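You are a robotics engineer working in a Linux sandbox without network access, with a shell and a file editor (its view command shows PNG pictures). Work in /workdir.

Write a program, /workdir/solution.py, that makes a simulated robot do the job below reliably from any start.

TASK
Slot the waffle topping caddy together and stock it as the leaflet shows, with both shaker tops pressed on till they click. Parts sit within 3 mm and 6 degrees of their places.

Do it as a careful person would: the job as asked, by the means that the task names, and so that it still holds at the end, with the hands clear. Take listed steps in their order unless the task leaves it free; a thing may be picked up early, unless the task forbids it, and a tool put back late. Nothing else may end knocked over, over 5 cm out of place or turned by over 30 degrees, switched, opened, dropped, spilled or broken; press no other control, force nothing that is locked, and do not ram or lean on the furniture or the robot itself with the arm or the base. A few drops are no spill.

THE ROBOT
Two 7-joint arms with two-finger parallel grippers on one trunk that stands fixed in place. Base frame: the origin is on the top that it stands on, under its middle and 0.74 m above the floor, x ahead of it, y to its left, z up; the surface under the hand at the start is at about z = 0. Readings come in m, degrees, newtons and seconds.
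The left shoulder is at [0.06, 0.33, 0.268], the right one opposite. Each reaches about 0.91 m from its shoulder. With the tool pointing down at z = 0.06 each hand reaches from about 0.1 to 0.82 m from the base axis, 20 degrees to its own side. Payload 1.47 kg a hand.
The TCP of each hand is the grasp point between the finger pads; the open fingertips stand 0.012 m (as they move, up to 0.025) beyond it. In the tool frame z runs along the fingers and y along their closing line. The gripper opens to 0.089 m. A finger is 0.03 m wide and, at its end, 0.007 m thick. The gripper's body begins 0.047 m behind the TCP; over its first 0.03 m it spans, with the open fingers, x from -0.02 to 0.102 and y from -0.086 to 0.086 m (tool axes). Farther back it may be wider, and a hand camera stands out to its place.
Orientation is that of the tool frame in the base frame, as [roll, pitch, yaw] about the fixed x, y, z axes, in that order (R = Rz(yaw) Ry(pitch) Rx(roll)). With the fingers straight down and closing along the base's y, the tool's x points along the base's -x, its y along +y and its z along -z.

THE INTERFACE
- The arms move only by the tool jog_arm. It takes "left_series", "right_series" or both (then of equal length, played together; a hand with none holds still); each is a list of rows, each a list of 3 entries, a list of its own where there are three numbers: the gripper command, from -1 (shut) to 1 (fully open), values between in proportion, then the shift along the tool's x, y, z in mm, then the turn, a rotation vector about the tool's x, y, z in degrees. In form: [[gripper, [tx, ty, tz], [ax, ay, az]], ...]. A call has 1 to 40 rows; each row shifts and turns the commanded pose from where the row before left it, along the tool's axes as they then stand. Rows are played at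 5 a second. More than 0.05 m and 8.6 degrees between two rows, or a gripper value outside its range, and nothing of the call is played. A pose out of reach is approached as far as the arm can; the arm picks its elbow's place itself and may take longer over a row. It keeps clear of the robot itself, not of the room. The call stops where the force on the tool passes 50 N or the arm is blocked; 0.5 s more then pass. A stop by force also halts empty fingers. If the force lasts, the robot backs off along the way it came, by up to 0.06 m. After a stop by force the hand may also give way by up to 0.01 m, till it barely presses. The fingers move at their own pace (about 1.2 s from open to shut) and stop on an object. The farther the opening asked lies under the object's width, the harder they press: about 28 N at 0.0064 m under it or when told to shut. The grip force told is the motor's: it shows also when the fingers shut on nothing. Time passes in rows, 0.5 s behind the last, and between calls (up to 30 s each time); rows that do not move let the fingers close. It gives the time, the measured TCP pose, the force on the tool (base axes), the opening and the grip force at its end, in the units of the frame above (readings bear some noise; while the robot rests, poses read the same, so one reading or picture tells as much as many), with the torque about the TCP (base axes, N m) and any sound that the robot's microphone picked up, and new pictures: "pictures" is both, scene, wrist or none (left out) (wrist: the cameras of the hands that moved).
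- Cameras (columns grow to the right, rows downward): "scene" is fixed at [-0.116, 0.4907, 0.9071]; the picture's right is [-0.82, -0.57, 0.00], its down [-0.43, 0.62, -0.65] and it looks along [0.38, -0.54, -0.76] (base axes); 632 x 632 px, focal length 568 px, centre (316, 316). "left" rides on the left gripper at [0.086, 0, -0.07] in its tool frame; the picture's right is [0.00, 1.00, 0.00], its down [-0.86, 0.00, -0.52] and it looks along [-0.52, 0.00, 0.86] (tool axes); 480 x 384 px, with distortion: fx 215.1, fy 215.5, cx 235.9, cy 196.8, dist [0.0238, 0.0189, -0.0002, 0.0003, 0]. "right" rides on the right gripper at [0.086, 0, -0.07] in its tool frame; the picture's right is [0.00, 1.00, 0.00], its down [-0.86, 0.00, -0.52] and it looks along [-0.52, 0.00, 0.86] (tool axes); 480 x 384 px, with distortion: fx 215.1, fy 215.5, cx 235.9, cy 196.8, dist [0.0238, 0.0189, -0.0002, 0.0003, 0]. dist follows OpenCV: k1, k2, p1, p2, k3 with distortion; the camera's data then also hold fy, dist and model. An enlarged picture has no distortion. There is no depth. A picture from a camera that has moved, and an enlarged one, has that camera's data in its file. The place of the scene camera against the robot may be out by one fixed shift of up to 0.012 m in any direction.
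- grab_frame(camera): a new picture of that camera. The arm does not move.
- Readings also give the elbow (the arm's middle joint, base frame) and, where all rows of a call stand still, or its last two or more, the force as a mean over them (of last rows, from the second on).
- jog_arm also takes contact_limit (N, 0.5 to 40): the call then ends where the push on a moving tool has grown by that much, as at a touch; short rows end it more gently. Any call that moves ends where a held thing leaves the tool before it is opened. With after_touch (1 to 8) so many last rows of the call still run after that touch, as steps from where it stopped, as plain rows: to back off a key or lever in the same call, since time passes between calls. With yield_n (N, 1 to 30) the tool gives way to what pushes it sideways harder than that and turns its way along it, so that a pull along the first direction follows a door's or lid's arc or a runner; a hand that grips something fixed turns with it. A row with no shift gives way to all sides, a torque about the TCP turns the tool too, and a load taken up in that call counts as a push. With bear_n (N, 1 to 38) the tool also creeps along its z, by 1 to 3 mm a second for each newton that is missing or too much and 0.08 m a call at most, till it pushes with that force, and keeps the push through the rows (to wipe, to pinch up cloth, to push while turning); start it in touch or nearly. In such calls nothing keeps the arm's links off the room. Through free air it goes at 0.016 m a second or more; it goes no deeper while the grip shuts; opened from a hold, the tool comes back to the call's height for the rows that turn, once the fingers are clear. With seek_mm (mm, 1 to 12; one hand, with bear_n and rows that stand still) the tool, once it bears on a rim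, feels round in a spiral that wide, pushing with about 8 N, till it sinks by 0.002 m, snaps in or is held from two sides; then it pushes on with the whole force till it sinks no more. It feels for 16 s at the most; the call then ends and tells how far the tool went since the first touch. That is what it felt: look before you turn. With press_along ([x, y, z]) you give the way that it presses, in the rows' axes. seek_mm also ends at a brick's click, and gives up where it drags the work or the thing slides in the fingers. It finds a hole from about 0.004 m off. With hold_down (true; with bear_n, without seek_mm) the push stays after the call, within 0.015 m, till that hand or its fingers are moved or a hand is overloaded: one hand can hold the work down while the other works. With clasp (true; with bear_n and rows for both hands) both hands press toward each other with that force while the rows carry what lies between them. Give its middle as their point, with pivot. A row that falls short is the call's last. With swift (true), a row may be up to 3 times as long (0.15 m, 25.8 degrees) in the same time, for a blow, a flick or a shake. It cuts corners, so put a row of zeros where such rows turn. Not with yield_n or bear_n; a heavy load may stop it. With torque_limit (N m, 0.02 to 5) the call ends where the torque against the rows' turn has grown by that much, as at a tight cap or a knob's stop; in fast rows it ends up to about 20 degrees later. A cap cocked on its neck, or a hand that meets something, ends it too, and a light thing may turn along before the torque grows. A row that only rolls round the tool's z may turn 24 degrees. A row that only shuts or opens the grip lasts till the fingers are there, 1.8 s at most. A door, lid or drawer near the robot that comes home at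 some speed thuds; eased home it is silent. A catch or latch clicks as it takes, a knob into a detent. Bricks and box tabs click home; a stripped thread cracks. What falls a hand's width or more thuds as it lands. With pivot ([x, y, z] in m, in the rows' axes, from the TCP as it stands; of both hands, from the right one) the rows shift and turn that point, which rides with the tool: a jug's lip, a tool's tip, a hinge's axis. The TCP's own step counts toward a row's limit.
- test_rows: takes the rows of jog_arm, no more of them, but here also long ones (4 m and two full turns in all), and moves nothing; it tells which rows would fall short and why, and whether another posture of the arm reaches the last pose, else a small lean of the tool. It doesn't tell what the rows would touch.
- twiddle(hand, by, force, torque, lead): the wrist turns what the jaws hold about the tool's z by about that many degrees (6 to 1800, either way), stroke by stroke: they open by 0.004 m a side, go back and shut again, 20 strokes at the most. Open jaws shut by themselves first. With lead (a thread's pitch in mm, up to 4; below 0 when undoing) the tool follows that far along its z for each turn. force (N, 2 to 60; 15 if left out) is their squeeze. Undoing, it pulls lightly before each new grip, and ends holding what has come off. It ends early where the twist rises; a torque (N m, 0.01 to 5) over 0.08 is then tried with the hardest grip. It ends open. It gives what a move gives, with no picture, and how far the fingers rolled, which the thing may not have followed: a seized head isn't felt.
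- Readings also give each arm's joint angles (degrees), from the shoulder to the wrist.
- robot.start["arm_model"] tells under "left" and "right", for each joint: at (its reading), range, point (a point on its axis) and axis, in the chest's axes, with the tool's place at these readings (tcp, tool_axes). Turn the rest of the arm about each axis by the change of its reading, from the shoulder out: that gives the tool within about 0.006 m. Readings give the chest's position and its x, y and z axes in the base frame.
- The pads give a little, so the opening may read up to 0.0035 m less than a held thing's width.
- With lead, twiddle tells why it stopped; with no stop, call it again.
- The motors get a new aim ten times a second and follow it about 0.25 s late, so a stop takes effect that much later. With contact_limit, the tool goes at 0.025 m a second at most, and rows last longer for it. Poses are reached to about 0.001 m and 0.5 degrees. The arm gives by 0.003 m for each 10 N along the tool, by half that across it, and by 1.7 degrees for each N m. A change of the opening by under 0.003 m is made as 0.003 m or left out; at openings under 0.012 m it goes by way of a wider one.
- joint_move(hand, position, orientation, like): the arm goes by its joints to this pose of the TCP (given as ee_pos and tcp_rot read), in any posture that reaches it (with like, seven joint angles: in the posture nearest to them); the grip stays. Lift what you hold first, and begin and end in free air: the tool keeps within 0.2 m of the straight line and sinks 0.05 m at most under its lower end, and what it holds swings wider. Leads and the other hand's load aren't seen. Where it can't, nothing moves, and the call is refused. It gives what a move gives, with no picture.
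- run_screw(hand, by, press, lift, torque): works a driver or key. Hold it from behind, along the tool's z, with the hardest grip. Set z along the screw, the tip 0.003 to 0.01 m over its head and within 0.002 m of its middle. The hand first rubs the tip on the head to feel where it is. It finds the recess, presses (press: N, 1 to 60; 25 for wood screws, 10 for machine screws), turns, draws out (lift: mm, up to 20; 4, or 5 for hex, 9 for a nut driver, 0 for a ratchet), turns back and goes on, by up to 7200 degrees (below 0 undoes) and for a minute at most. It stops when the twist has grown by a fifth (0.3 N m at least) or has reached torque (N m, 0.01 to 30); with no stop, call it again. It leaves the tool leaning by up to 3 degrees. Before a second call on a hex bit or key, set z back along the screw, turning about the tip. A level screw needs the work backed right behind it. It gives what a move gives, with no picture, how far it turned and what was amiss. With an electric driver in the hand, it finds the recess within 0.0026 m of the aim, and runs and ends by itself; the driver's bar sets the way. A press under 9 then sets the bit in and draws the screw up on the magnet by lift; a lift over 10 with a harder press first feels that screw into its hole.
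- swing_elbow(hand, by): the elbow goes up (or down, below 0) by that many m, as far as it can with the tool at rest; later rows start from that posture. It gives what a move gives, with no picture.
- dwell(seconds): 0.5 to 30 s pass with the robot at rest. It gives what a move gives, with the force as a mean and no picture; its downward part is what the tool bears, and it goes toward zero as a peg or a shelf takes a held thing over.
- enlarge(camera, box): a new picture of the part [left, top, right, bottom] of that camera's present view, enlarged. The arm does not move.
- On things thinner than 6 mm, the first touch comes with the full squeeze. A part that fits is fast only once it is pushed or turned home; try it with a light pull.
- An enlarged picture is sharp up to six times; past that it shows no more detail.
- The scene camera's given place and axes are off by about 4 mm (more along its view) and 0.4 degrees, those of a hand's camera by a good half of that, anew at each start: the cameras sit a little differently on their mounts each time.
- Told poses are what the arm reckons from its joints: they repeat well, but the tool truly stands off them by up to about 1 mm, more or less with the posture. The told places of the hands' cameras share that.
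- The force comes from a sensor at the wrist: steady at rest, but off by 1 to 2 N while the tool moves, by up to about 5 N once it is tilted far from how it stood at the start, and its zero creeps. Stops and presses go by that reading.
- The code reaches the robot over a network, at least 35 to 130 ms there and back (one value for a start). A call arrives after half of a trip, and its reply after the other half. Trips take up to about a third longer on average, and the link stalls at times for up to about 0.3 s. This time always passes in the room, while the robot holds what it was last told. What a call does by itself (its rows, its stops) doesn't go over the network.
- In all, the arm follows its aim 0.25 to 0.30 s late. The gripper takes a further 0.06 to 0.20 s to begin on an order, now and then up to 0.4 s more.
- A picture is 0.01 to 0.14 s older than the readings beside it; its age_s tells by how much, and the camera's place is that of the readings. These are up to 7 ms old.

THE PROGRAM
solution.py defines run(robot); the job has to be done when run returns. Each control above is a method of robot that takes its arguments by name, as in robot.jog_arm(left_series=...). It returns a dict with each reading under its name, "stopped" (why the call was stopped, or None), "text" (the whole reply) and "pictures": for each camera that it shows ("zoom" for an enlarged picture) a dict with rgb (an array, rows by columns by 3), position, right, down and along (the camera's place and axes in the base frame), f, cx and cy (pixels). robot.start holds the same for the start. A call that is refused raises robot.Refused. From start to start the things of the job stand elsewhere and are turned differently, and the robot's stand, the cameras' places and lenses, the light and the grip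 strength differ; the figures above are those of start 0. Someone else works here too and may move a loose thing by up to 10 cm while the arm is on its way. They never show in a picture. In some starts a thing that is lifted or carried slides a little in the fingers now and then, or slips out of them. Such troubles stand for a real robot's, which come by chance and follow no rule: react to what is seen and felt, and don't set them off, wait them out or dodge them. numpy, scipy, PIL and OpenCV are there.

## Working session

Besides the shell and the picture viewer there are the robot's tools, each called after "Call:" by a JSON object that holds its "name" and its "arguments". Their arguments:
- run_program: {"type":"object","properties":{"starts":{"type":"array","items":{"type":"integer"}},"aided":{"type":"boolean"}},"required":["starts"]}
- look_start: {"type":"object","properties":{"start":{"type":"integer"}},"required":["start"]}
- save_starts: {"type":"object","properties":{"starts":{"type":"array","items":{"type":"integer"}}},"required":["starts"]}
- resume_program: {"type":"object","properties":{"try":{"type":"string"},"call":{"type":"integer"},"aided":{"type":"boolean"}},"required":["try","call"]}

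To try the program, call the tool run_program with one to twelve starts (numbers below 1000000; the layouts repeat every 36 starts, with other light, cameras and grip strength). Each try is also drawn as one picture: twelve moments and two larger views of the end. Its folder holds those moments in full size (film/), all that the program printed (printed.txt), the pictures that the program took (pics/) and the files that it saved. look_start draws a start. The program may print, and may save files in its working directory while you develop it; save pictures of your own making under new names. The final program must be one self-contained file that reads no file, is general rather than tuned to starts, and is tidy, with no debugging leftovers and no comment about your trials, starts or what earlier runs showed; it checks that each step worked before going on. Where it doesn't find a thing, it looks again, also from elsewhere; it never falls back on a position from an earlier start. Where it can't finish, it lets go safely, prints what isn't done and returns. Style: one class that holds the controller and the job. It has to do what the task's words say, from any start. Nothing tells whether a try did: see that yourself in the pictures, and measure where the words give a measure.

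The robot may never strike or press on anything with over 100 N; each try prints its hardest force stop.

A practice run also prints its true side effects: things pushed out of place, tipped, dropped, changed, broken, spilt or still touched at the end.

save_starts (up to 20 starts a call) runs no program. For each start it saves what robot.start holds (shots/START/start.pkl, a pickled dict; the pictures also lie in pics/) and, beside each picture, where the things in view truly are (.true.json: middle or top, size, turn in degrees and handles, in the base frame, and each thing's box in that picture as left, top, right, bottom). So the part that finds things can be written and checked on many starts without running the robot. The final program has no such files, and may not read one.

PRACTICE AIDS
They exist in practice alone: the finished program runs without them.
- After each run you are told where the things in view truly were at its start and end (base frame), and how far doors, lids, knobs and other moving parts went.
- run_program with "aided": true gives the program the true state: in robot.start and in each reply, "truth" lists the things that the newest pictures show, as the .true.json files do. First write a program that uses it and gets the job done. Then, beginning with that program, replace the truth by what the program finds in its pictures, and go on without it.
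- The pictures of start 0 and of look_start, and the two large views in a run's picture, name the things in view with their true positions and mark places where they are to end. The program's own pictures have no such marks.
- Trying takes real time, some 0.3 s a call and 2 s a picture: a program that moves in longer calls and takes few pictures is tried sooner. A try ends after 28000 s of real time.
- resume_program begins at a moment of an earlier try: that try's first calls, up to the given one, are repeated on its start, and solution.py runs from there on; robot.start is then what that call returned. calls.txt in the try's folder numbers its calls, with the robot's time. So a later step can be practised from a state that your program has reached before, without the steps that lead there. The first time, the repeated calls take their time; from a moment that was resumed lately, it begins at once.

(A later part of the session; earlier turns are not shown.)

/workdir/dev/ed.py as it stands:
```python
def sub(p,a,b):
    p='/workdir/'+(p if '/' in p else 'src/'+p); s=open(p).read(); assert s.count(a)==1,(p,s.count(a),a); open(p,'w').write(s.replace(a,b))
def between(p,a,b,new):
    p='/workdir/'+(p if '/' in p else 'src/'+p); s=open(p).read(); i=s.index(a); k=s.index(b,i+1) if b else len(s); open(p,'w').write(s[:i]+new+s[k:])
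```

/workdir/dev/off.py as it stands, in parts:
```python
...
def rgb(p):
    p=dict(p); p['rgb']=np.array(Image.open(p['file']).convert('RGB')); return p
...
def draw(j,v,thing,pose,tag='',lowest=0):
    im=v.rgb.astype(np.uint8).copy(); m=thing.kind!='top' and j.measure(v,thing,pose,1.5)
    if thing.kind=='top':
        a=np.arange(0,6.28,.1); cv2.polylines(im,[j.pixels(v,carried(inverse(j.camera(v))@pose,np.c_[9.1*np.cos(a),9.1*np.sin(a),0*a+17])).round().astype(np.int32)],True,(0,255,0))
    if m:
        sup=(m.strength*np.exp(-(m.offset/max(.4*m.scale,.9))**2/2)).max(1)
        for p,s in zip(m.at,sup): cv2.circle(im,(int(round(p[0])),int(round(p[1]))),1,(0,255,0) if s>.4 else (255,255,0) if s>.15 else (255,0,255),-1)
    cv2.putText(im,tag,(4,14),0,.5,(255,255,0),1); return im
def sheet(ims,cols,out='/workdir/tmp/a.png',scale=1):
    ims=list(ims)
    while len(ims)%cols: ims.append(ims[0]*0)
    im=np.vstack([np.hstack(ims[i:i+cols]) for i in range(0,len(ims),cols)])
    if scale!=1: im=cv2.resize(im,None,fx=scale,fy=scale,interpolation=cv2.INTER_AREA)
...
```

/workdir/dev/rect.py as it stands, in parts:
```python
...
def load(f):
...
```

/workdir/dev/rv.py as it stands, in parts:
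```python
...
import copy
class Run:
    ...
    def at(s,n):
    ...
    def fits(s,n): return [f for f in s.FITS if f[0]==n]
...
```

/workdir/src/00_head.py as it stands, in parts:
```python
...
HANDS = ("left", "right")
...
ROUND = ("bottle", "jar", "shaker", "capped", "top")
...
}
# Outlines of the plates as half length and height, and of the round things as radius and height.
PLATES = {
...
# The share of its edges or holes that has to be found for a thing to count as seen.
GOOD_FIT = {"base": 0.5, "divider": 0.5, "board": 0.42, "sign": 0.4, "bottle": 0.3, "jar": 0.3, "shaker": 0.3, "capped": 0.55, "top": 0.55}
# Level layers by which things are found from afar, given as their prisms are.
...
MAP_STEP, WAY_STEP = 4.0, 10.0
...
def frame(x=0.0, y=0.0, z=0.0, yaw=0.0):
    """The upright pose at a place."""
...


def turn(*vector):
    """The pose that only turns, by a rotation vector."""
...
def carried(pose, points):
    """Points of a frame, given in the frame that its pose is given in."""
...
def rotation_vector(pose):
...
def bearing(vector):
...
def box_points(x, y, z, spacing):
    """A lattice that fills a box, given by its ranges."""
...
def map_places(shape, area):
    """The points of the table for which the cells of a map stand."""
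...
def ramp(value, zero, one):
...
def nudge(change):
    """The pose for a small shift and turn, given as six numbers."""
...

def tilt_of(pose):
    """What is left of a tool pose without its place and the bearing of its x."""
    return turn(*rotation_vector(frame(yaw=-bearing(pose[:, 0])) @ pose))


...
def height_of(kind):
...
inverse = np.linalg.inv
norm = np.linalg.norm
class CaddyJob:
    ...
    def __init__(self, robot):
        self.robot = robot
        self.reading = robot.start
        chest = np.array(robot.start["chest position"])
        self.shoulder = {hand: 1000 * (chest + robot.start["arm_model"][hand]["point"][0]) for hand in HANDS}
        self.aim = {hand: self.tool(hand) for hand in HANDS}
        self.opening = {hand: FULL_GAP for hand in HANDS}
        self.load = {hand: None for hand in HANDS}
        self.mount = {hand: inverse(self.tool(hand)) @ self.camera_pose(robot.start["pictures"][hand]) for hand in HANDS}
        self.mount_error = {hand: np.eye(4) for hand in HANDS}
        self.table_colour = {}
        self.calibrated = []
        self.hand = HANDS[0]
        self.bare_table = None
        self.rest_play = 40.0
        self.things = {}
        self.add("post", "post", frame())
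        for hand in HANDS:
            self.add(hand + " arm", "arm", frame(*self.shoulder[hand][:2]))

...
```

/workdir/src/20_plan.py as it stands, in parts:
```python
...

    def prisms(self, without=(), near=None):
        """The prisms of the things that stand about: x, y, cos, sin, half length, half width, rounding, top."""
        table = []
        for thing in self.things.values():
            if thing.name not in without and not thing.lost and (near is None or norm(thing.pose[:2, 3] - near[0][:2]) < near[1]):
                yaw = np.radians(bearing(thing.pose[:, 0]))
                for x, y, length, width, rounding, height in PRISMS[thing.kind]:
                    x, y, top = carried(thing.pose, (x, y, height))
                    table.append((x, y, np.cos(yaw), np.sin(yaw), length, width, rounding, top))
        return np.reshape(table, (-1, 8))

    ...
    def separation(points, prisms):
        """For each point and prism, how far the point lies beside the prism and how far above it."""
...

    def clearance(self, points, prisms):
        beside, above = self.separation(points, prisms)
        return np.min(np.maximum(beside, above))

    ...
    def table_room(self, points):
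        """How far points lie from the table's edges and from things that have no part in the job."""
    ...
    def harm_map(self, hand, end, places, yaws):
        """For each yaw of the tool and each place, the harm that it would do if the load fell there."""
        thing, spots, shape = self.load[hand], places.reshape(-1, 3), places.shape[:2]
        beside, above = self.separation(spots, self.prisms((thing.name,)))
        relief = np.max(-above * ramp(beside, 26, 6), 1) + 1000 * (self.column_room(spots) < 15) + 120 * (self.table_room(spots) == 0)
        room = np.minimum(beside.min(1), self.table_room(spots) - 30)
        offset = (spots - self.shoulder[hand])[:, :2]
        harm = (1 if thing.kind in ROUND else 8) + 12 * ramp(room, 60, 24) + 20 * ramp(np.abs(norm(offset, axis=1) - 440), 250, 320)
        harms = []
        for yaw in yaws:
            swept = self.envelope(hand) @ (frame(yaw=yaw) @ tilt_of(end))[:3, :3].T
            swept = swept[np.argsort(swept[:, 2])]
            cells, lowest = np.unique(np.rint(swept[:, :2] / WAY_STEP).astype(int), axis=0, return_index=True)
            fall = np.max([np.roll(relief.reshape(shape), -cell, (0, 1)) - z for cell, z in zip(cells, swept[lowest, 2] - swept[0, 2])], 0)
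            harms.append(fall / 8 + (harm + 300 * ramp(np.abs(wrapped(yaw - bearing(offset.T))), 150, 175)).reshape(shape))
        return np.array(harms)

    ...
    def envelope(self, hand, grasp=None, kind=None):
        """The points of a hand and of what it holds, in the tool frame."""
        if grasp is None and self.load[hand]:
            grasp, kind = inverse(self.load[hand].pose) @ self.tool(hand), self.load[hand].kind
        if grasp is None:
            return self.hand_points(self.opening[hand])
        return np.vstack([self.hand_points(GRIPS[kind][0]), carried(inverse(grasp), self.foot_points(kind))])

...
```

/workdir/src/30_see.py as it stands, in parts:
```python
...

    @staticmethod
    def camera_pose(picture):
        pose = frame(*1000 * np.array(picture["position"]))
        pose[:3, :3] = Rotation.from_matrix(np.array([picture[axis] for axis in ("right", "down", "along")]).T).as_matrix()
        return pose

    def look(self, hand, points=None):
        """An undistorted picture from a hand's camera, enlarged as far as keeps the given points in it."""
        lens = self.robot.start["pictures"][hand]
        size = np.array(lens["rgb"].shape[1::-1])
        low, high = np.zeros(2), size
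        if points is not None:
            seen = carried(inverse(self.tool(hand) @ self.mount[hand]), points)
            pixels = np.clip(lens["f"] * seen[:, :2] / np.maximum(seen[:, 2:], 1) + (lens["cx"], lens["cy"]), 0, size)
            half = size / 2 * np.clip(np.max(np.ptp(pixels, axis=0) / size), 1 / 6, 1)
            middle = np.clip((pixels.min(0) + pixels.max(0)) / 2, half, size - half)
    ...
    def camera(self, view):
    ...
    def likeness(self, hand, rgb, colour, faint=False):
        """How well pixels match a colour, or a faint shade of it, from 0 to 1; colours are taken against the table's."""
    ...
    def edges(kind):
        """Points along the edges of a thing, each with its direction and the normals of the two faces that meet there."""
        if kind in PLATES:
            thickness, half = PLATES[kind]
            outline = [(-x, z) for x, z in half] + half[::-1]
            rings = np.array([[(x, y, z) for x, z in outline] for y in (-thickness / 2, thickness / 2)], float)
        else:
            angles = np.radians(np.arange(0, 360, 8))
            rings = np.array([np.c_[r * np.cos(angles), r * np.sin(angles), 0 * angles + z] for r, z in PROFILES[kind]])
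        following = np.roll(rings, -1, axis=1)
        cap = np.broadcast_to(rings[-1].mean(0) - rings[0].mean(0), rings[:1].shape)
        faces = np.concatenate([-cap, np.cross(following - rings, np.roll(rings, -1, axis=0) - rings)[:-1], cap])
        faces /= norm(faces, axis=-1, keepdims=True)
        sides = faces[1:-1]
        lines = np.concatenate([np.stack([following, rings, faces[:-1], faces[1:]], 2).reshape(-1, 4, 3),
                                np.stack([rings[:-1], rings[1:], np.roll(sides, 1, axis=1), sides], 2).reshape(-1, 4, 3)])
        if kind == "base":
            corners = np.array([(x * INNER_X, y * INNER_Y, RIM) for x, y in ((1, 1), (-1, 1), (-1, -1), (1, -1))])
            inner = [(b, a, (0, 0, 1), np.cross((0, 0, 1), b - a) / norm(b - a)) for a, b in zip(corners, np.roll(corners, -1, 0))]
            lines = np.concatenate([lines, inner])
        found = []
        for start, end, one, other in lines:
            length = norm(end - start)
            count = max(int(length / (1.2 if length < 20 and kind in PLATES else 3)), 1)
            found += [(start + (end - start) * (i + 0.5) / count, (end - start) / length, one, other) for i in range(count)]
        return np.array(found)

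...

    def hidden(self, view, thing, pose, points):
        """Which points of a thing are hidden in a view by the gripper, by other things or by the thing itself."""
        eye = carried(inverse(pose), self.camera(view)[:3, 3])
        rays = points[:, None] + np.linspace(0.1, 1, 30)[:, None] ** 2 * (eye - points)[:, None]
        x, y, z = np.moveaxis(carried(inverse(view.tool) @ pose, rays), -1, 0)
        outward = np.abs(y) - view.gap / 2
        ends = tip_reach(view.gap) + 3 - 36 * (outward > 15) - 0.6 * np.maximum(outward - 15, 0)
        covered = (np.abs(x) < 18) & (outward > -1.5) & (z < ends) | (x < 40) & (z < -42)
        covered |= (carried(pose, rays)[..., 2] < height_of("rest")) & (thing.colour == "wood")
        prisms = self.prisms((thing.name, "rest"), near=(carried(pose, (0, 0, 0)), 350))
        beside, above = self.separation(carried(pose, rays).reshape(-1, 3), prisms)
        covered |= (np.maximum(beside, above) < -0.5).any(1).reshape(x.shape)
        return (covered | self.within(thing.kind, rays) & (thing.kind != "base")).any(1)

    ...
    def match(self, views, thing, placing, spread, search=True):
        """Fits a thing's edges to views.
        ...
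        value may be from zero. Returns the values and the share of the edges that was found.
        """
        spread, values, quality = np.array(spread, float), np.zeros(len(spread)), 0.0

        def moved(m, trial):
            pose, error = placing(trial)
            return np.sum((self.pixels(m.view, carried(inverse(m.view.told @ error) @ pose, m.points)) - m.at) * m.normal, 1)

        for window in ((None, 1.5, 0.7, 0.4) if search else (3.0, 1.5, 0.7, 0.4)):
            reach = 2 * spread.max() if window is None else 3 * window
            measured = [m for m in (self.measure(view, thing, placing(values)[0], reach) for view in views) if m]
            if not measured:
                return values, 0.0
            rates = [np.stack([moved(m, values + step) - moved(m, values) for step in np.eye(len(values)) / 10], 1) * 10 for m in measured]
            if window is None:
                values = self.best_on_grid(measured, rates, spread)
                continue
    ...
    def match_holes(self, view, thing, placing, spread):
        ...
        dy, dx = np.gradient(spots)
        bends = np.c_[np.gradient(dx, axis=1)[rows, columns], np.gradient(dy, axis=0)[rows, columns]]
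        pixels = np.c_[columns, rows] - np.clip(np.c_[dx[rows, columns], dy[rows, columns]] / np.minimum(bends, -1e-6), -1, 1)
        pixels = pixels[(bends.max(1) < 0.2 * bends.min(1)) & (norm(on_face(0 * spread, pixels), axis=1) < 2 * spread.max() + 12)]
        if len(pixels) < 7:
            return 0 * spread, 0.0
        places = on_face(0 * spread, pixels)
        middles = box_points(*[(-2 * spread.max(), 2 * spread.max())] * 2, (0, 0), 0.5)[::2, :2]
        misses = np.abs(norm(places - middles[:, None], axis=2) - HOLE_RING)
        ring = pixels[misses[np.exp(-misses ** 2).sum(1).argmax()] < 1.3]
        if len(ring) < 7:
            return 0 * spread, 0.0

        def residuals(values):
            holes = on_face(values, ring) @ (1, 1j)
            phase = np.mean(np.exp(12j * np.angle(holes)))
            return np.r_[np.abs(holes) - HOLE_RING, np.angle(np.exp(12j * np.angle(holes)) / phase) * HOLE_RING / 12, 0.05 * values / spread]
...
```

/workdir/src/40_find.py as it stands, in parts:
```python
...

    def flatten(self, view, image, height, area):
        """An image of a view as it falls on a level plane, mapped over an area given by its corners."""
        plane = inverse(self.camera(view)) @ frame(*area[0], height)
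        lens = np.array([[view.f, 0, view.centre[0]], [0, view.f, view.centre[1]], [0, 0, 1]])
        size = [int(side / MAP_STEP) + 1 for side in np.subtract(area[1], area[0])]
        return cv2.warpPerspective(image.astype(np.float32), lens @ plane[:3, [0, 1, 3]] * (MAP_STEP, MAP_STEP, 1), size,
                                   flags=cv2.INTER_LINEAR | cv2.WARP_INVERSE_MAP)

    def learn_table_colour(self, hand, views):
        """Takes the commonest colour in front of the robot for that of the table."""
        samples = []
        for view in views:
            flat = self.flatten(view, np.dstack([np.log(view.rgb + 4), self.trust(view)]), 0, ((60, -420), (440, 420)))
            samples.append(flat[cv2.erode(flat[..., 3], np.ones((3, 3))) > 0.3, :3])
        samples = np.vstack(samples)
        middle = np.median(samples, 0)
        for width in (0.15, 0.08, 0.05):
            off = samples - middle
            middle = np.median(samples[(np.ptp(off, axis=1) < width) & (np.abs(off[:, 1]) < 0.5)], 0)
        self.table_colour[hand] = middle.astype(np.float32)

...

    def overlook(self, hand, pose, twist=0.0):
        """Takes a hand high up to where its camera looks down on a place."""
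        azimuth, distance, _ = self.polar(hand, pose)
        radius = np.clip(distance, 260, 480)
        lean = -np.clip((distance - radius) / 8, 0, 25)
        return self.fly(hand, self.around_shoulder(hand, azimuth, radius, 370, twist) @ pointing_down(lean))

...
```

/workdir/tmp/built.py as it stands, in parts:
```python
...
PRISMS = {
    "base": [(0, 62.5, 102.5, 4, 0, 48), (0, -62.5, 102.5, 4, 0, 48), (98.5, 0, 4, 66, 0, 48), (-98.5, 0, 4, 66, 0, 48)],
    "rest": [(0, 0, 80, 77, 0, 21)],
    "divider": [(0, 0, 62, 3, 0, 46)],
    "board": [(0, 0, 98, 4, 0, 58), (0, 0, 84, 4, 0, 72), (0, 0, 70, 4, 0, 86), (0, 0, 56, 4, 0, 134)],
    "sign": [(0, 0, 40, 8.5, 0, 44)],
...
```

View /workdir/tmp/a.png

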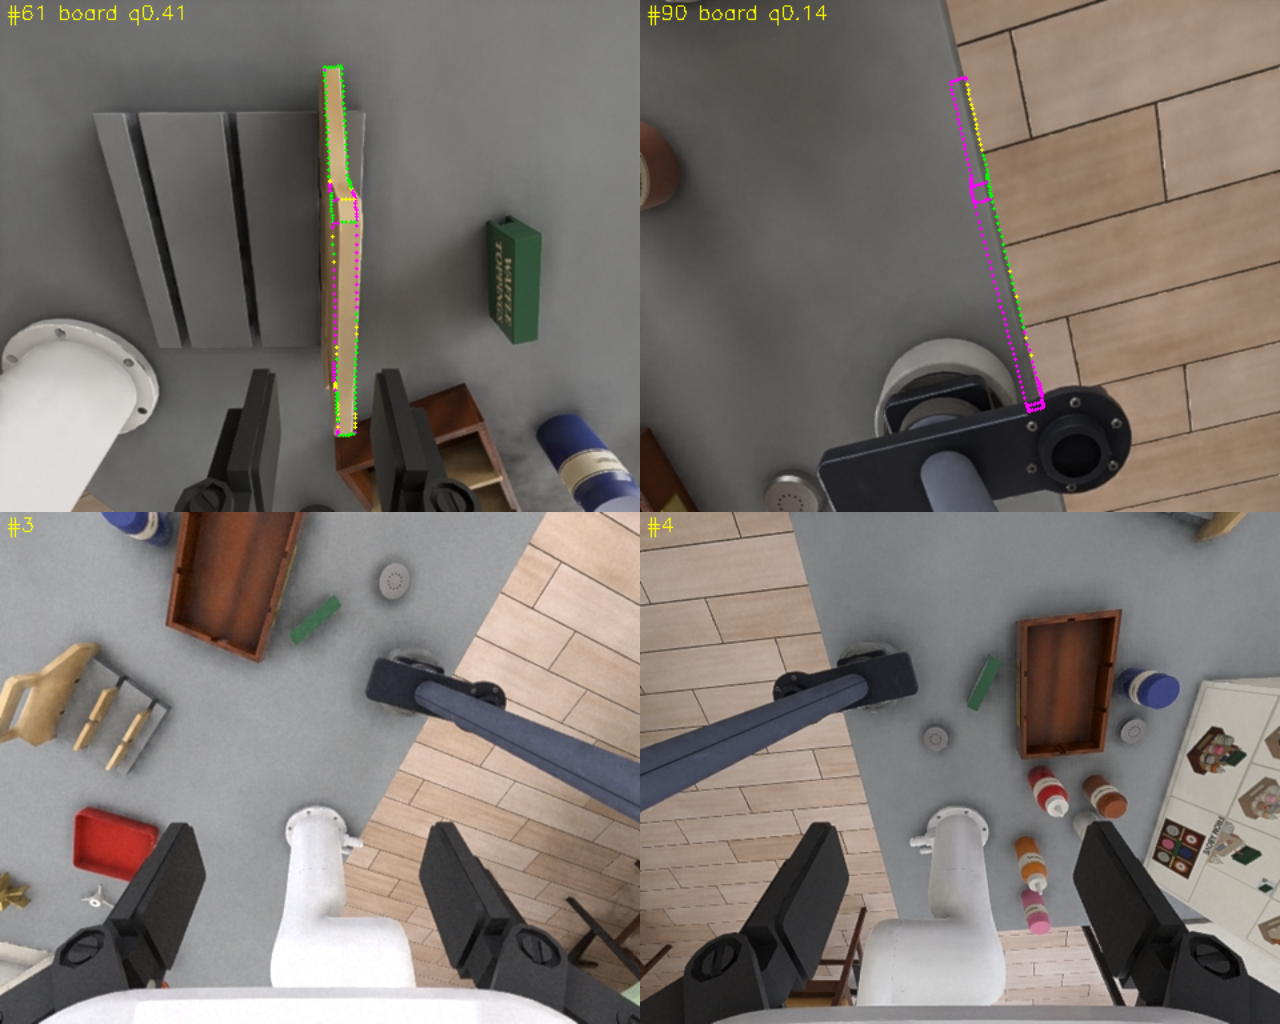

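```bash
cd /workdir && cat > dev/drops.py <<'E'
exec(open('/workdir/dev/rv.py').read())
def alldrops():
    out=[]
    for d in sorted(glob.glob('/workdir/runs/024_*')):
        if os.path.exists(d+'/drops.pkl'):
            R=Run(d)
            for name,N,M,t in pickle.load(open(d+'/drops.pkl','rb')):
                PRISMS['x'+name]=[(0,0,0,0,1,1)]; out.append((R,name,N,M,t))
    return out
E
cat > dev/t13.py <<'E'
exec(open('/workdir/dev/drops.py').read())
ims=[]
R=Run('/workdir/runs/024_start60')
for n in (21,39):
    j,v=R.at(n); ims.append(draw(j,v,j.things['sign'],R.fits(n)[0][5],str(n)))
for i,(R,name,N,M,t) in enumerate(alldrops()):
    if t['tilt'] and len(ims)<20 and i not in(4,30,36,14): ims.append(cv2.putText(R.at(M[0])[1].rgb.astype(np.uint8).copy(),f'{i} {name}',(4,20),0,.8,(255,255,0),2))
sheet(ims,5,scale=.58)
E
python dev/t13.py
```

```text
(no output)
```

View /workdir/tmp/a.png

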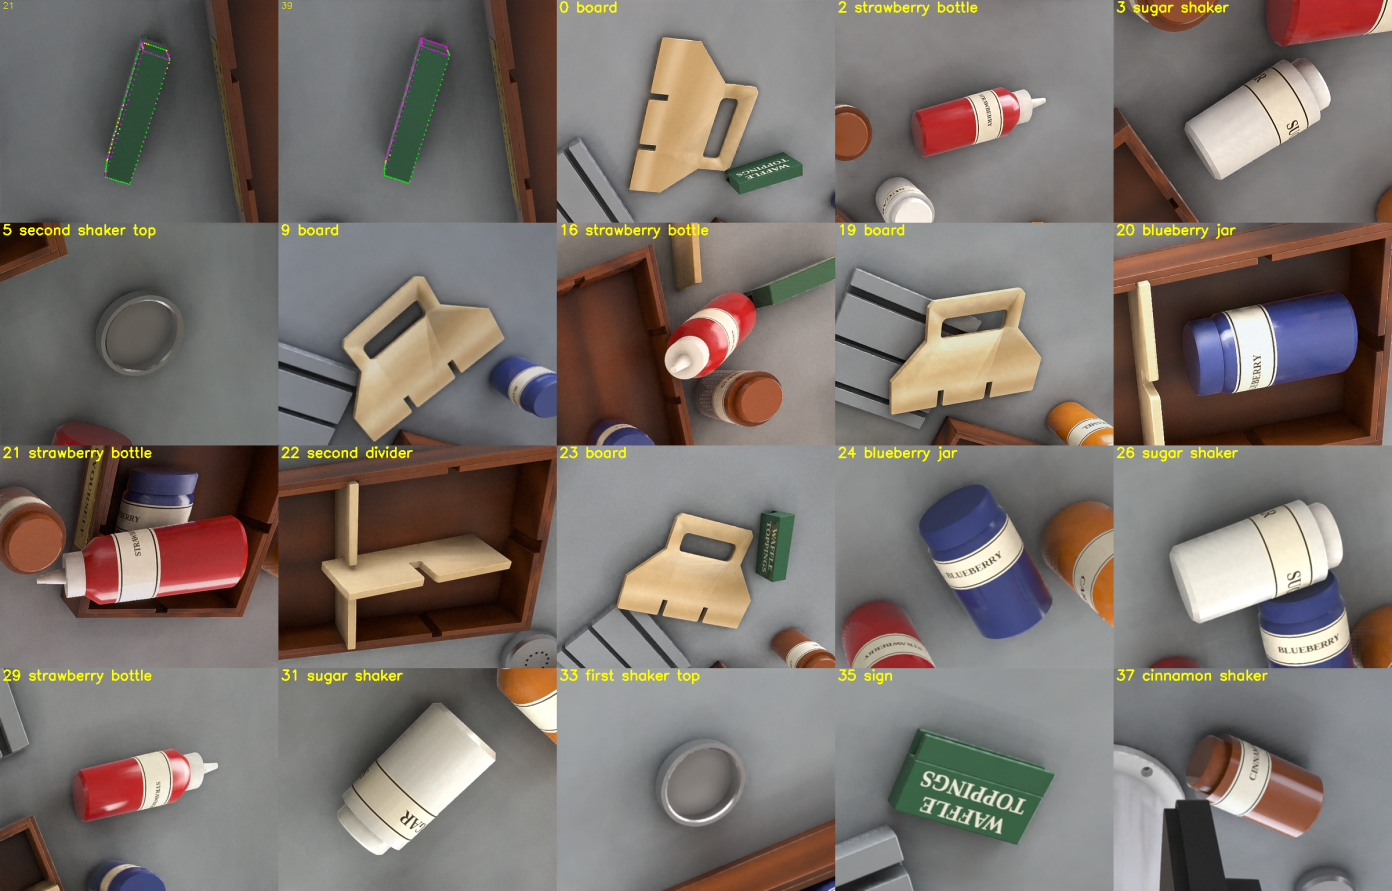

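```bash
cd /workdir && python - <<'E'
import pickle,glob
for d in sorted(glob.glob('runs/02[234]_*')):
    st,C=pickle.load(open(d+'/rec.pkl','rb')); n=-1; last=0; out=[]
    for i,c in enumerate(C):
        if c[0]=='enlarge':
            n+=1
            for t in c[2].get('truth') or []:
                if t['name']=='handle board' and t['tilt']!=last and t['foot_top_z'][0]<.0065 and t['tilt']<20: out.append((i,n,t['tilt'])); last=t['tilt']
    if out: print(d,out)
st,C=pickle.load(open('runs/024_start48/rec.pkl','rb'))
E
grep -E 'second divider|LOW' runs/024_start48/log.txt | cut -c1-150 | head -12
```

```text
runs/024_start48 [(182, 59, 3)]
62  #15 l see second divider q0.72 d [-0.8, 1.1, -0.9] [0.0, 0.0, -1.3] err [-4.7, -0.1, 0.9] -0.3
212   LOW False [33, 33, 33, 47, 63, 71, 71, 86, 86, 86, 86, 54, 22, 12, 12, 12, 12, 12, 12, 12, 28, 60, 60, 60, 60, 60, 60, 60, 60, 60, 60, 60]
251 CHOOSE second divider ('left', 7.2, 180, 'lean', -10) [255.0, 368.0]
251  #55 l see second divider q0.70 d [-1.9, 2.7, 0.0] [0.0, 0.0, -0.2] err [-0.9, -1.1, 0.2] -0.5
253  #56 l see second divider q0.73 d [0.0, 0.0, 0.0] [0.0, 0.0, 0.0] err [-0.9, -1.0, 0.2] -0.5
265   LOW True [57, 57, 62, 67, 76, 80, 80, 76, 65, 65, 33, 12, 12, 12, 12, 12, 12, 12, 12, 12, 44, 60, 66, 66, 66, 66, 66, 60, 60, 60, 60]
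280  #57 l held second divider q0.93 d [0.0, 0.3, 1.8] [0.0, 0.7, -0.2] err [-1.6, 1.0, -0.5] -0.6
290   MISS second divider [-0.4, 1.0, 1.7] [-0.1, 0.7, -0.1]
294  #60 l see second divider q0.92 d [-0.7, 1.0, 0.0] [0.0, 0.0, -0.2] err [-1.1, 0.3, 0.2] -0.5
294 DONE second divider
```

```bash
cd /workdir && grep -h 'LOW ' runs/02[34]_*/log.txt | awk '{print $3}' | sort | uniq -c; python - <<'E'
exec(open('dev/ed.py').read())
between('00_head.py','# Outlines of the plates','HOLE_RING','''# Half outlines: of the plates, after their thickness, as x and z, and of the round things as radius and z.
PLATES = {
    "base": (133.7, [(102.85, 0), (102.85, 48)]),
    "divider": (6.0, [(62, 0), (62, 46), (4.7, 46), (4.7, 23)]),
    "board": (8.0, [(28.8, 0), (28.8, 23), (36.2, 23), (36.2, 0), (98, 0), (98, 48), (56, 90), (56, 128), (50, 134),
                    (0, 134), (0, 115), (39, 115), (39, 93)]),
    "sign": (17.0, [(40, 0), (40, 44)]),
}
PROFILES = {
    "shaker": [(24, 0), (24, 74), (18.8, 74), (18.8, 84), (17.8, 86)],
    "capped": [(24, 0), (24, 74), (23.3, 75), (23.3, 88.5), (20.5, 92)],
    "jar": [(24, 0), (24, 71), (22, 73), (22, 85), (20.7, 87)],
    "bottle": [(24, 0), (24, 86), (15.8, 98), (15.8, 111)],
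    "top": [(19.4, 14), (19.4, 0), (23.3, 0), (23.3, 13.5), (20.5, 17)],
}
# The heights between which a round thing is white.
WHITE_BANDS = {"bottle": [(55, 79), (97, 130)], "jar": [(46, 66)], "shaker": [(48, 68)], "capped": [(48, 68)]}
''')
sub('00_head.py','"sign": 0.4,','"sign": 0.3,')
between('30_see.py','''    @staticmethod
    def within(''','    def hidden(','''    @staticmethod
    @lru_cache
    def section(kind):
        """A map, four cells to the mm, of the half outline of a thing."""
        half = PLATES[kind][1] if kind in PLATES else PROFILES[kind]
        corners = np.rint(4 * (np.array([(0, half[0][1]), *half, (0, half[-1][1])]) + (0, 1))).astype(np.int32)
        return cv2.erode(cv2.fillPoly(np.zeros((560, 560), np.uint8), [corners], 1), np.ones((3, 3))) > 0

    def within(self, kind, points):
        """Which points of a thing's own frame lie inside it."""
        x, y, z = np.moveaxis(points, -1, 0)
        cells = np.clip(np.rint(4 * np.array([z + 1, np.abs(x) if kind in PLATES else np.hypot(x, y)])), 0, 559).astype(int)
        return self.section(kind)[tuple(cells)] & (kind in ROUND or np.abs(y) < PLATES[kind][0] / 2 - 0.3)

''')
sub('30_see.py','''            count = max(int(length / (1.2 if length < 20 and kind in PLATES else 3)), 1)
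''','''            count = max(int(length / (1.2 if length < 20 and kind in PLATES else 3)), 1) * bool(start[0] or end[0])
''')
sub('30_see.py','& (thing.colour == "wood")\n        prisms','& (thing.colour == "wood" and slant(pose) < 10)\n        prisms')
sub('00_head.py','''def tilt_of(pose):''','''def slant(pose):
    """The angle between a pose's z and straight up."""
    return np.degrees(np.arccos(np.clip(pose[2, 2], -1, 1)))


def tilt_of(pose):''')
sub('30_see.py','(None, 1.5, 0.7, 0.4) if search else (3.0, 1.5, 0.7, 0.4)','(None, 1.5, 0.7, 0.4) if search else (3.0, 3.0, 1.5, 0.7, 0.4)')
sub('40_find.py','''    def overlook(''','''    def colour_volume(self, views, thing, colour, area):
        """How far the views speak for (1) or against (-1) a colour at each cell over an area, where no known thing hides it."""
        heights = np.arange(0, 200, MAP_STEP)
        shape = self.flatten(views[0], views[0].rgb, 0, area).shape[:2]
        spots = map_places(shape, area).reshape(-1, 3)
        unlike = [other.name for other in self.things.values() if other.colour != colour]
        reliefs = np.dstack([self.relief(spots, self.prisms((thing.name, *without)), 4, 3).reshape(shape) for without in ((), unlike)])
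        votes = weights = 0
        for view in views:
            ground = np.zeros((*view.rgb.shape[:2], 2))
            for height in heights:
                met = cv2.warpPerspective(reliefs, self.homography(view, height, area), view.rgb.shape[1::-1], flags=cv2.INTER_NEAREST) > height
                ground[met] = height
            vote = 2 * self.likeness(view.hand, view.rgb, colour) - 1
            vote = np.where((ground[..., 1] > 0) & (ground[..., 1] >= ground[..., 0]), np.minimum(vote, 0.3), vote)
            image = np.dstack([vote, self.trust(view), ground[..., 0]])
            vote, trust, hiding = np.moveaxis([self.flatten(view, image, height, area) for height in heights], -1, 0)
            trust = trust * (hiding <= heights[:, None, None])
            votes, weights = votes + vote * trust, weights + trust
        return np.where(self.table_room(spots).reshape(shape) > 0, (votes - 0.1) / (weights + 0.2), -1)

    def fallen_candidates(self, views, thing, area):
        """The likeliest poses for a thing that may lie any way up: its inside shows its colours and its surroundings don't."""
        chance, middle = np.random.default_rng(0), np.array([0, 0, height_of(thing.kind) / 2])
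        half = np.abs(self.edges(thing.kind)[:, 0] - middle).max(0) + 12
        points = chance.uniform(-1, 1, (500, 3)) * half * (1, thing.kind in ROUND, 1)
        inside = self.within(thing.kind, points + middle)
        white = np.any([np.abs(points[:, 2] + middle[2] - (a + b) / 2) < (b - a) / 2 for a, b in WHITE_BANDS.get(thing.kind, [(0, 0)])], 0) & inside
        weight = np.where(inside, 1 / inside.sum(), -0.5 / (~inside).sum())
        volume = np.array([self.colour_volume(views, thing, colour, area).T for colour in (thing.colour, "white")])
        volume = np.pad(volume, [(0, 0)] + [(1, 1)] * 3, constant_values=-1)
        origin = np.r_[area[0], 0] - MAP_STEP

        def rating(places, spins):
            placed = places[:, None] + points @ spins.transpose(0, 2, 1)
            cells = np.clip(np.rint((placed - origin) / MAP_STEP).astype(int), (0, 0, 1), np.array(volume.shape[1:]) - 1)
            sunk = np.maximum(-placed[:, inside, 2].min(1), 0)
            return volume[(white.astype(int), *np.moveaxis(cells, -1, 0))] @ weight - sunk / 40

        odds = np.exp(8 * volume[0].ravel())
        places = origin + MAP_STEP * np.transpose(np.unravel_index(chance.choice(odds.size, 6000, p=odds / odds.sum()), volume[0].shape))
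        spins = Rotation.from_quat(chance.normal(size=(len(places), 4))).as_matrix()
        scores = rating(places, spins)
        for size, count in zip(np.geomspace(12, 0.8, 150), np.geomspace(1500, 60, 150).astype(int)):
            places, spins, scores = (array[np.argsort(-scores)[:count]] for array in (places, spins, scores))
            moves = chance.normal(0, size, (2, count, 3)) * chance.random((2, count, 1))
            trial = places + moves[0], spins @ Rotation.from_rotvec(moves[1] / 35).as_matrix()
            rated = rating(*trial)
            better = rated > scores
            places[better], spins[better], scores[better] = trial[0][better], trial[1][better], rated[better]
        found = []
        for index in np.argsort(-scores):
            pose = frame(*places[index]) @ turn(*rotation_vector(spins[index])) @ frame(*-middle)
            if all(norm(pose[:3, 3] - other[:3, 3]) > 12 for other in found):
                found.append(pose)
        self.scores = np.sort(scores)[::-1]
        return found[:4]

    def overlook(''')
between('40_find.py','    def flatten(','    def learn_table','''    def homography(self, view, height, area):
        """Maps the cells of a level plane over an area, which is given by its corners, to the pixels of a view."""
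        plane = inverse(self.camera(view)) @ frame(*area[0], height)
        lens = np.array([[view.f, 0, view.centre[0]], [0, view.f, view.centre[1]], [0, 0, 1]])
        return lens @ plane[:3, [0, 1, 3]] * (MAP_STEP, MAP_STEP, 1)

    def flatten(self, view, image, height, area):
        """An image of a view as it falls on a level plane."""
        size = [round(side / MAP_STEP) + 1 for side in np.subtract(area[1], area[0])]
        return cv2.warpPerspective(image.astype(np.float32), self.homography(view, height, area), size, flags=cv2.INTER_LINEAR | cv2.WARP_INVERSE_MAP)

''')
sub('20_plan.py','''    def clearance(''','''    def relief(self, spots, prisms, far, near):
        """The height of the prisms at spots of the table, which fades between two distances from them."""
        beside, above = self.separation(spots, prisms)
        return np.max(-above * ramp(beside, far, near), 1, initial=0)

    def clearance(''')
sub('20_plan.py','''        beside, above = self.separation(spots, self.prisms((thing.name,)))
        relief = np.max(-above * ramp(beside, 26, 6), 1) +''','''        prisms = self.prisms((thing.name,))
        relief = self.relief(spots, prisms, 26, 6) +''')
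sub('20_plan.py','room = np.minimum(beside.min(1), self','room = np.minimum(self.separation(spots, prisms)[0].min(1), self')
sub('00_head.py','"arm", frame(*self.shoulder[hand][:2]))','"arm", frame(*self.shoulder[hand][:2]), "white")')
between('20_plan.py','''                yaw = np.radians(bearing(thing.pose[:, 0]))''','''        return np.reshape(table''','''                pose, shapes = thing.pose, PRISMS[thing.kind]
                if slant(pose) > 10:
                    points = carried(pose, self.body_points(thing.kind))
                    middle, size, yaw = cv2.minAreaRect(points[:, :2].astype(np.float32))
                    pose, shapes = frame(*middle, 0, yaw), [(0, 0, size[0] / 2, size[1] / 2, 0, points[:, 2].max())]
                yaw = np.radians(bearing(pose[:, 0]))
                for x, y, length, width, rounding, height in shapes:
                    x, y, top = carried(pose, (x, y, height))
                    table.append((x, y, np.cos(yaw), np.sin(yaw), length, width, rounding, top))
''')
between('20_plan.py','''    @staticmethod
    def foot_points''','    def prisms(','''    @staticmethod
    @lru_cache
    def body_points(kind):
        """Points over the underside of a thing and the tops of its prisms, in its own frame."""
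        layers = []
        for _, _, length, width, rounding, height in [(*PRISMS[kind][0][:5], 0), *PRISMS[kind]]:
            points = box_points((-length - rounding, length + rounding), (-width - rounding, width + rounding), (0, 0), 14)
            layers.append(points / (np.maximum(norm(points, axis=1, keepdims=True) / rounding, 1) if rounding else 1) + (0, 0, height))
        return np.vstack(layers)

''')
sub('20_plan.py','self.foot_points(kind)','self.body_points(kind)')
E
cat > dev/t14.py <<'E'
exec(open('/workdir/dev/drops.py').read())
import time
ims=[]; known={}; sel=[int(a) for a in sys.argv[1:]]
if os.path.exists('/workdir/tmp/known.pkl'): known=pickle.load(open('/workdir/tmp/known.pkl','rb'))
for i,(R,name,N,M,t) in enumerate(alldrops()):
    if sel and i not in sel or 'top' in name: continue
    j,_=R.at(N[0]); V=[R.at(n)[1] for n in N]; W=[R.at(n)[1] for n in M]; th=j.things[name]
    for h in HANDS: j.things[h+' arm'].colour='white'
    for o in list(j.things.values()):
        if o.kind[0]=='x':
            if (R.d,o.name) in known: o.kind,o.pose=known[R.d,o.name]
            else: del j.things[o.name]
    T=np.zeros((431,243),np.uint8); T[5:425,38:215]=1; j.bare_table=4*cv2.distanceTransform(T,cv2.DIST_L2,5)
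    x,y=th.pose[:2,3]; t0=time.time(); P=j.fallen_candidates(V,th,((x-240,y-240),(x+240,y+240))); t1=time.time()
    def d(p): return f"{np.round(carried(p,(0,0,height_of(th.kind)/2))-np.array(t['centre'])*1000).astype(int)} t{slant(p):.0f}"
    h=height_of(th.kind)*(.85 if th.kind=='bottle' else 1); res=[]
    for p in P[:2]+[P[0]@frame(z=h)@turn(0,180,0)]:
        pl=lambda v:(p@frame(z=h/2)@nudge(v)@frame(z=-h/2),j.mount_error[j.hand])
        v,q=j.match(W,th,pl,(8,8,8,8,8,8 if th.kind in PLATES else .01),search=False); res.append((q,pl(v)[0]))
    q,p=max(res,key=lambda r:r[0]); known[R.d,name]=(th.kind,p)
    print(i,name[:12],'tilt',t['tilt'],f'| s{j.scores[0]:.2f} n{len(P)}',d(P[0]),'| fit',d(p),[round(r[0],2) for r in res],f'{t1-t0:.0f}s {time.time()-t1:.0f}s',flush=True)
    ims.append(draw(j,W[0],th,p,f'{i}'))
pickle.dump(known,open('/workdir/tmp/known.pkl','wb'))
sheet(ims[:12],4,scale=.7)
E
python dev/t14.py 2>&1 | sed 's/np.float64//g'
```

```text
      4 False
    170 True
0 board tilt 90 | s1.23 n2 [-1  1  4] t91 | fit [-2  0  0] t89 [(0.42), (0.45), (0.13)] 2s 1s
1 blueberry ja tilt 0 | s0.52 n3 [-2  0 13] t174 | fit [-2  1 -7] t180 [(0.37), (0.28), (0.37)] 2s 1s
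2 strawberry b tilt 90 | s0.99 n3 [ 0  0 10] t79 | fit [-1  2  4] t90 [(0.46), (0.47), (0.38)] 2s 1s
3 sugar shaker tilt 90 | s1.03 n4 [-3  2 13] t95 | fit [-1  1  2] t89 [(0.35), (0.48), (0.31)] 2s 0s
4 cinnamon sha tilt 90 | s0.78 n4 [-6  1  6] t86 | fit [-1  1  1] t94 [(0.43), (0.44), (0.32)] 2s 0s
6 sign tilt 0 | s1.05 n2 [-1  2  4] t25 | fit [-1  1  1] t180 [(0.43), (0.43), (0.43)] 2s 0s
7 first divide tilt 0 | s1.12 n4 [ 1 -2  4] t12 | fit [0 0 0] t1 [(0.49), (0.48), (0.48)] 2s 1s
8 second divid tilt 0 | s1.08 n2 [-1 -1  3] t13 | fit [0 0 0] t0 [(0.61), (0.57), (0.57)] 2s 1s
9 board tilt 90 | s1.32 n2 [-1 -1  2] t91 | fit [0 0 0] t90 [(0.5), (0.53), (0.14)] 2s 1s
11 sign tilt 0 | s1.00 n2 [1 1 6] t31 | fit [ 0 -2  7] t153 [(0.12), (0.14), (0.11)] 2s 0s
12 first divide tilt 0 | s1.22 n2 [2 0 7] t10 | fit [ 0  0 -3] t0 [(0.63), (0.59), (0.59)] 2s 0s
13 second divid tilt 0 | s1.17 n2 [0 0 2] t11 | fit [ 1  0 -1] t180 [(0.59), (0.6), (0.6)] 2s 1s
14 board tilt 90 | s1.34 n4 [-1  0  5] t89 | fit [ 1  0 -1] t90 [(0.49), (0.54), (0.14)] 2s 1s
15 blueberry ja tilt 0 | s0.51 n4 [ 1 -4 13] t167 | fit [ 1 -4  1] t5 [(0.31), (0.22), (0.32)] 2s 1s
16 strawberry b tilt 46 | s0.40 n4 [15 -2 -2] t54 | fit [ 27   7 -24] t132 [(0.4), (0.19), (0.4)] 2s 0s
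17 sprinkles ja tilt 0 | s0.41 n3 [-1 -6 15] t162 | fit [0 0 0] t1 [(0.17), (0.14), (0.31)] 2s 0s
18 second divid tilt 0 | s1.13 n2 [1 1 4] t9 | fit [ 0 -1 -1] t0 [(0.57), (0.54), (0.54)] 2s 0s
19 board tilt 86 | s1.20 n3 [ 1 -3  3] t87 | fit [1 0 0] t85 [(0.55), (0.55), (0.14)] 2s 1s
20 blueberry ja tilt 90 | s0.83 n2 [2 3 8] t83 | fit [0 0 0] t88 [(0.39), (0.39), (0.34)] 2s 0s
21 strawberry b tilt 99 | s0.93 n2 [-1 -1  8] t85 | fit [-1  0  0] t100 [(0.45), (0.45), (0.3)] 2s 0s
22 second divid tilt 17 | s0.95 n2 [ 0 -2  0] t21 | fit [ 0 -2 -1] t17 [(0.44), (0.4), (0.4)] 2s 1s
23 board tilt 93 | s1.28 n3 [ 0 -1  1] t97 | fit [ 0 -1 -1] t93 [(0.4), (0.4), (0.09)] 2s 1s
24 blueberry ja tilt 90 | s0.74 n3 [ 2 -1  9] t91 | fit [ 1  0 -2] t89 [(0.32), (0.33), (0.28)] 2s 0s
25 sprinkles ja tilt 0 | s0.46 n3 [-1 -4 13] t165 | fit [1 1 1] t0 [(0.26), (0.15), (0.34)] 2s 1s
26 sugar shaker tilt 90 | s1.00 n4 [-4 -2  9] t82 | fit [-1 -1 -1] t90 [(0.37), (0.27), (0.28)] 2s 0s
27 cinnamon sha tilt 0 | s0.54 n4 [ 1 -2 12] t179 | fit [  0  -1 -11] t179 [(0.39), (0.29), (0.36)] 2s 0s
28 blueberry ja tilt 0 | s0.51 n2 [ 1  1 14] t172 | fit [0 0 1] t0 [(0.39), (0.39), (0.44)] 2s 0s
29 strawberry b tilt 90 | s0.99 n2 [ 1 -2  6] t83 | fit [ 1  1 -2] t88 [(0.47), (0.47), (0.31)] 2s 0s
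30 caramel bott tilt 90 | s0.77 n3 [ 2  0 10] t81 | fit [1 1 2] t84 [(0.26), (0.28), (0.2)] 2s 0s
31 sugar shaker tilt 90 | s0.87 n4 [ 1 -7 12] t86 | fit [0 0 0] t90 [(0.48), (0.46), (0.31)] 2s 0s
32 sign tilt 0 | s1.07 n2 [3 1 7] t28 | fit [5 1 1] t168 [(0.27), (0.33), (0.27)] 2s 0s
35 sign tilt 90 | s1.16 n2 [-1  0  5] t101 | fit [-1  0  0] t87 [(0.5), (0.5), (0.49)] 2s 0s
36 sugar shaker tilt 39 | s0.99 n4 [1 3 3] t33 | fit [-3  6 -4] t145 [(0.42), (0.44), (0.44)] 2s 0s
37 cinnamon sha tilt 90 | s0.83 n3 [ 3  3 11] t83 | fit [ 0 -1 -2] t89 [(0.36), (0.36), (0.26)] 2s 0s
39 sign tilt 0 | s1.08 n2 [ 2 -3  7] t31 | fit [ 3 -5 -2] t164 [(0.19), (0.19), (0.21)] 2s 0s
```

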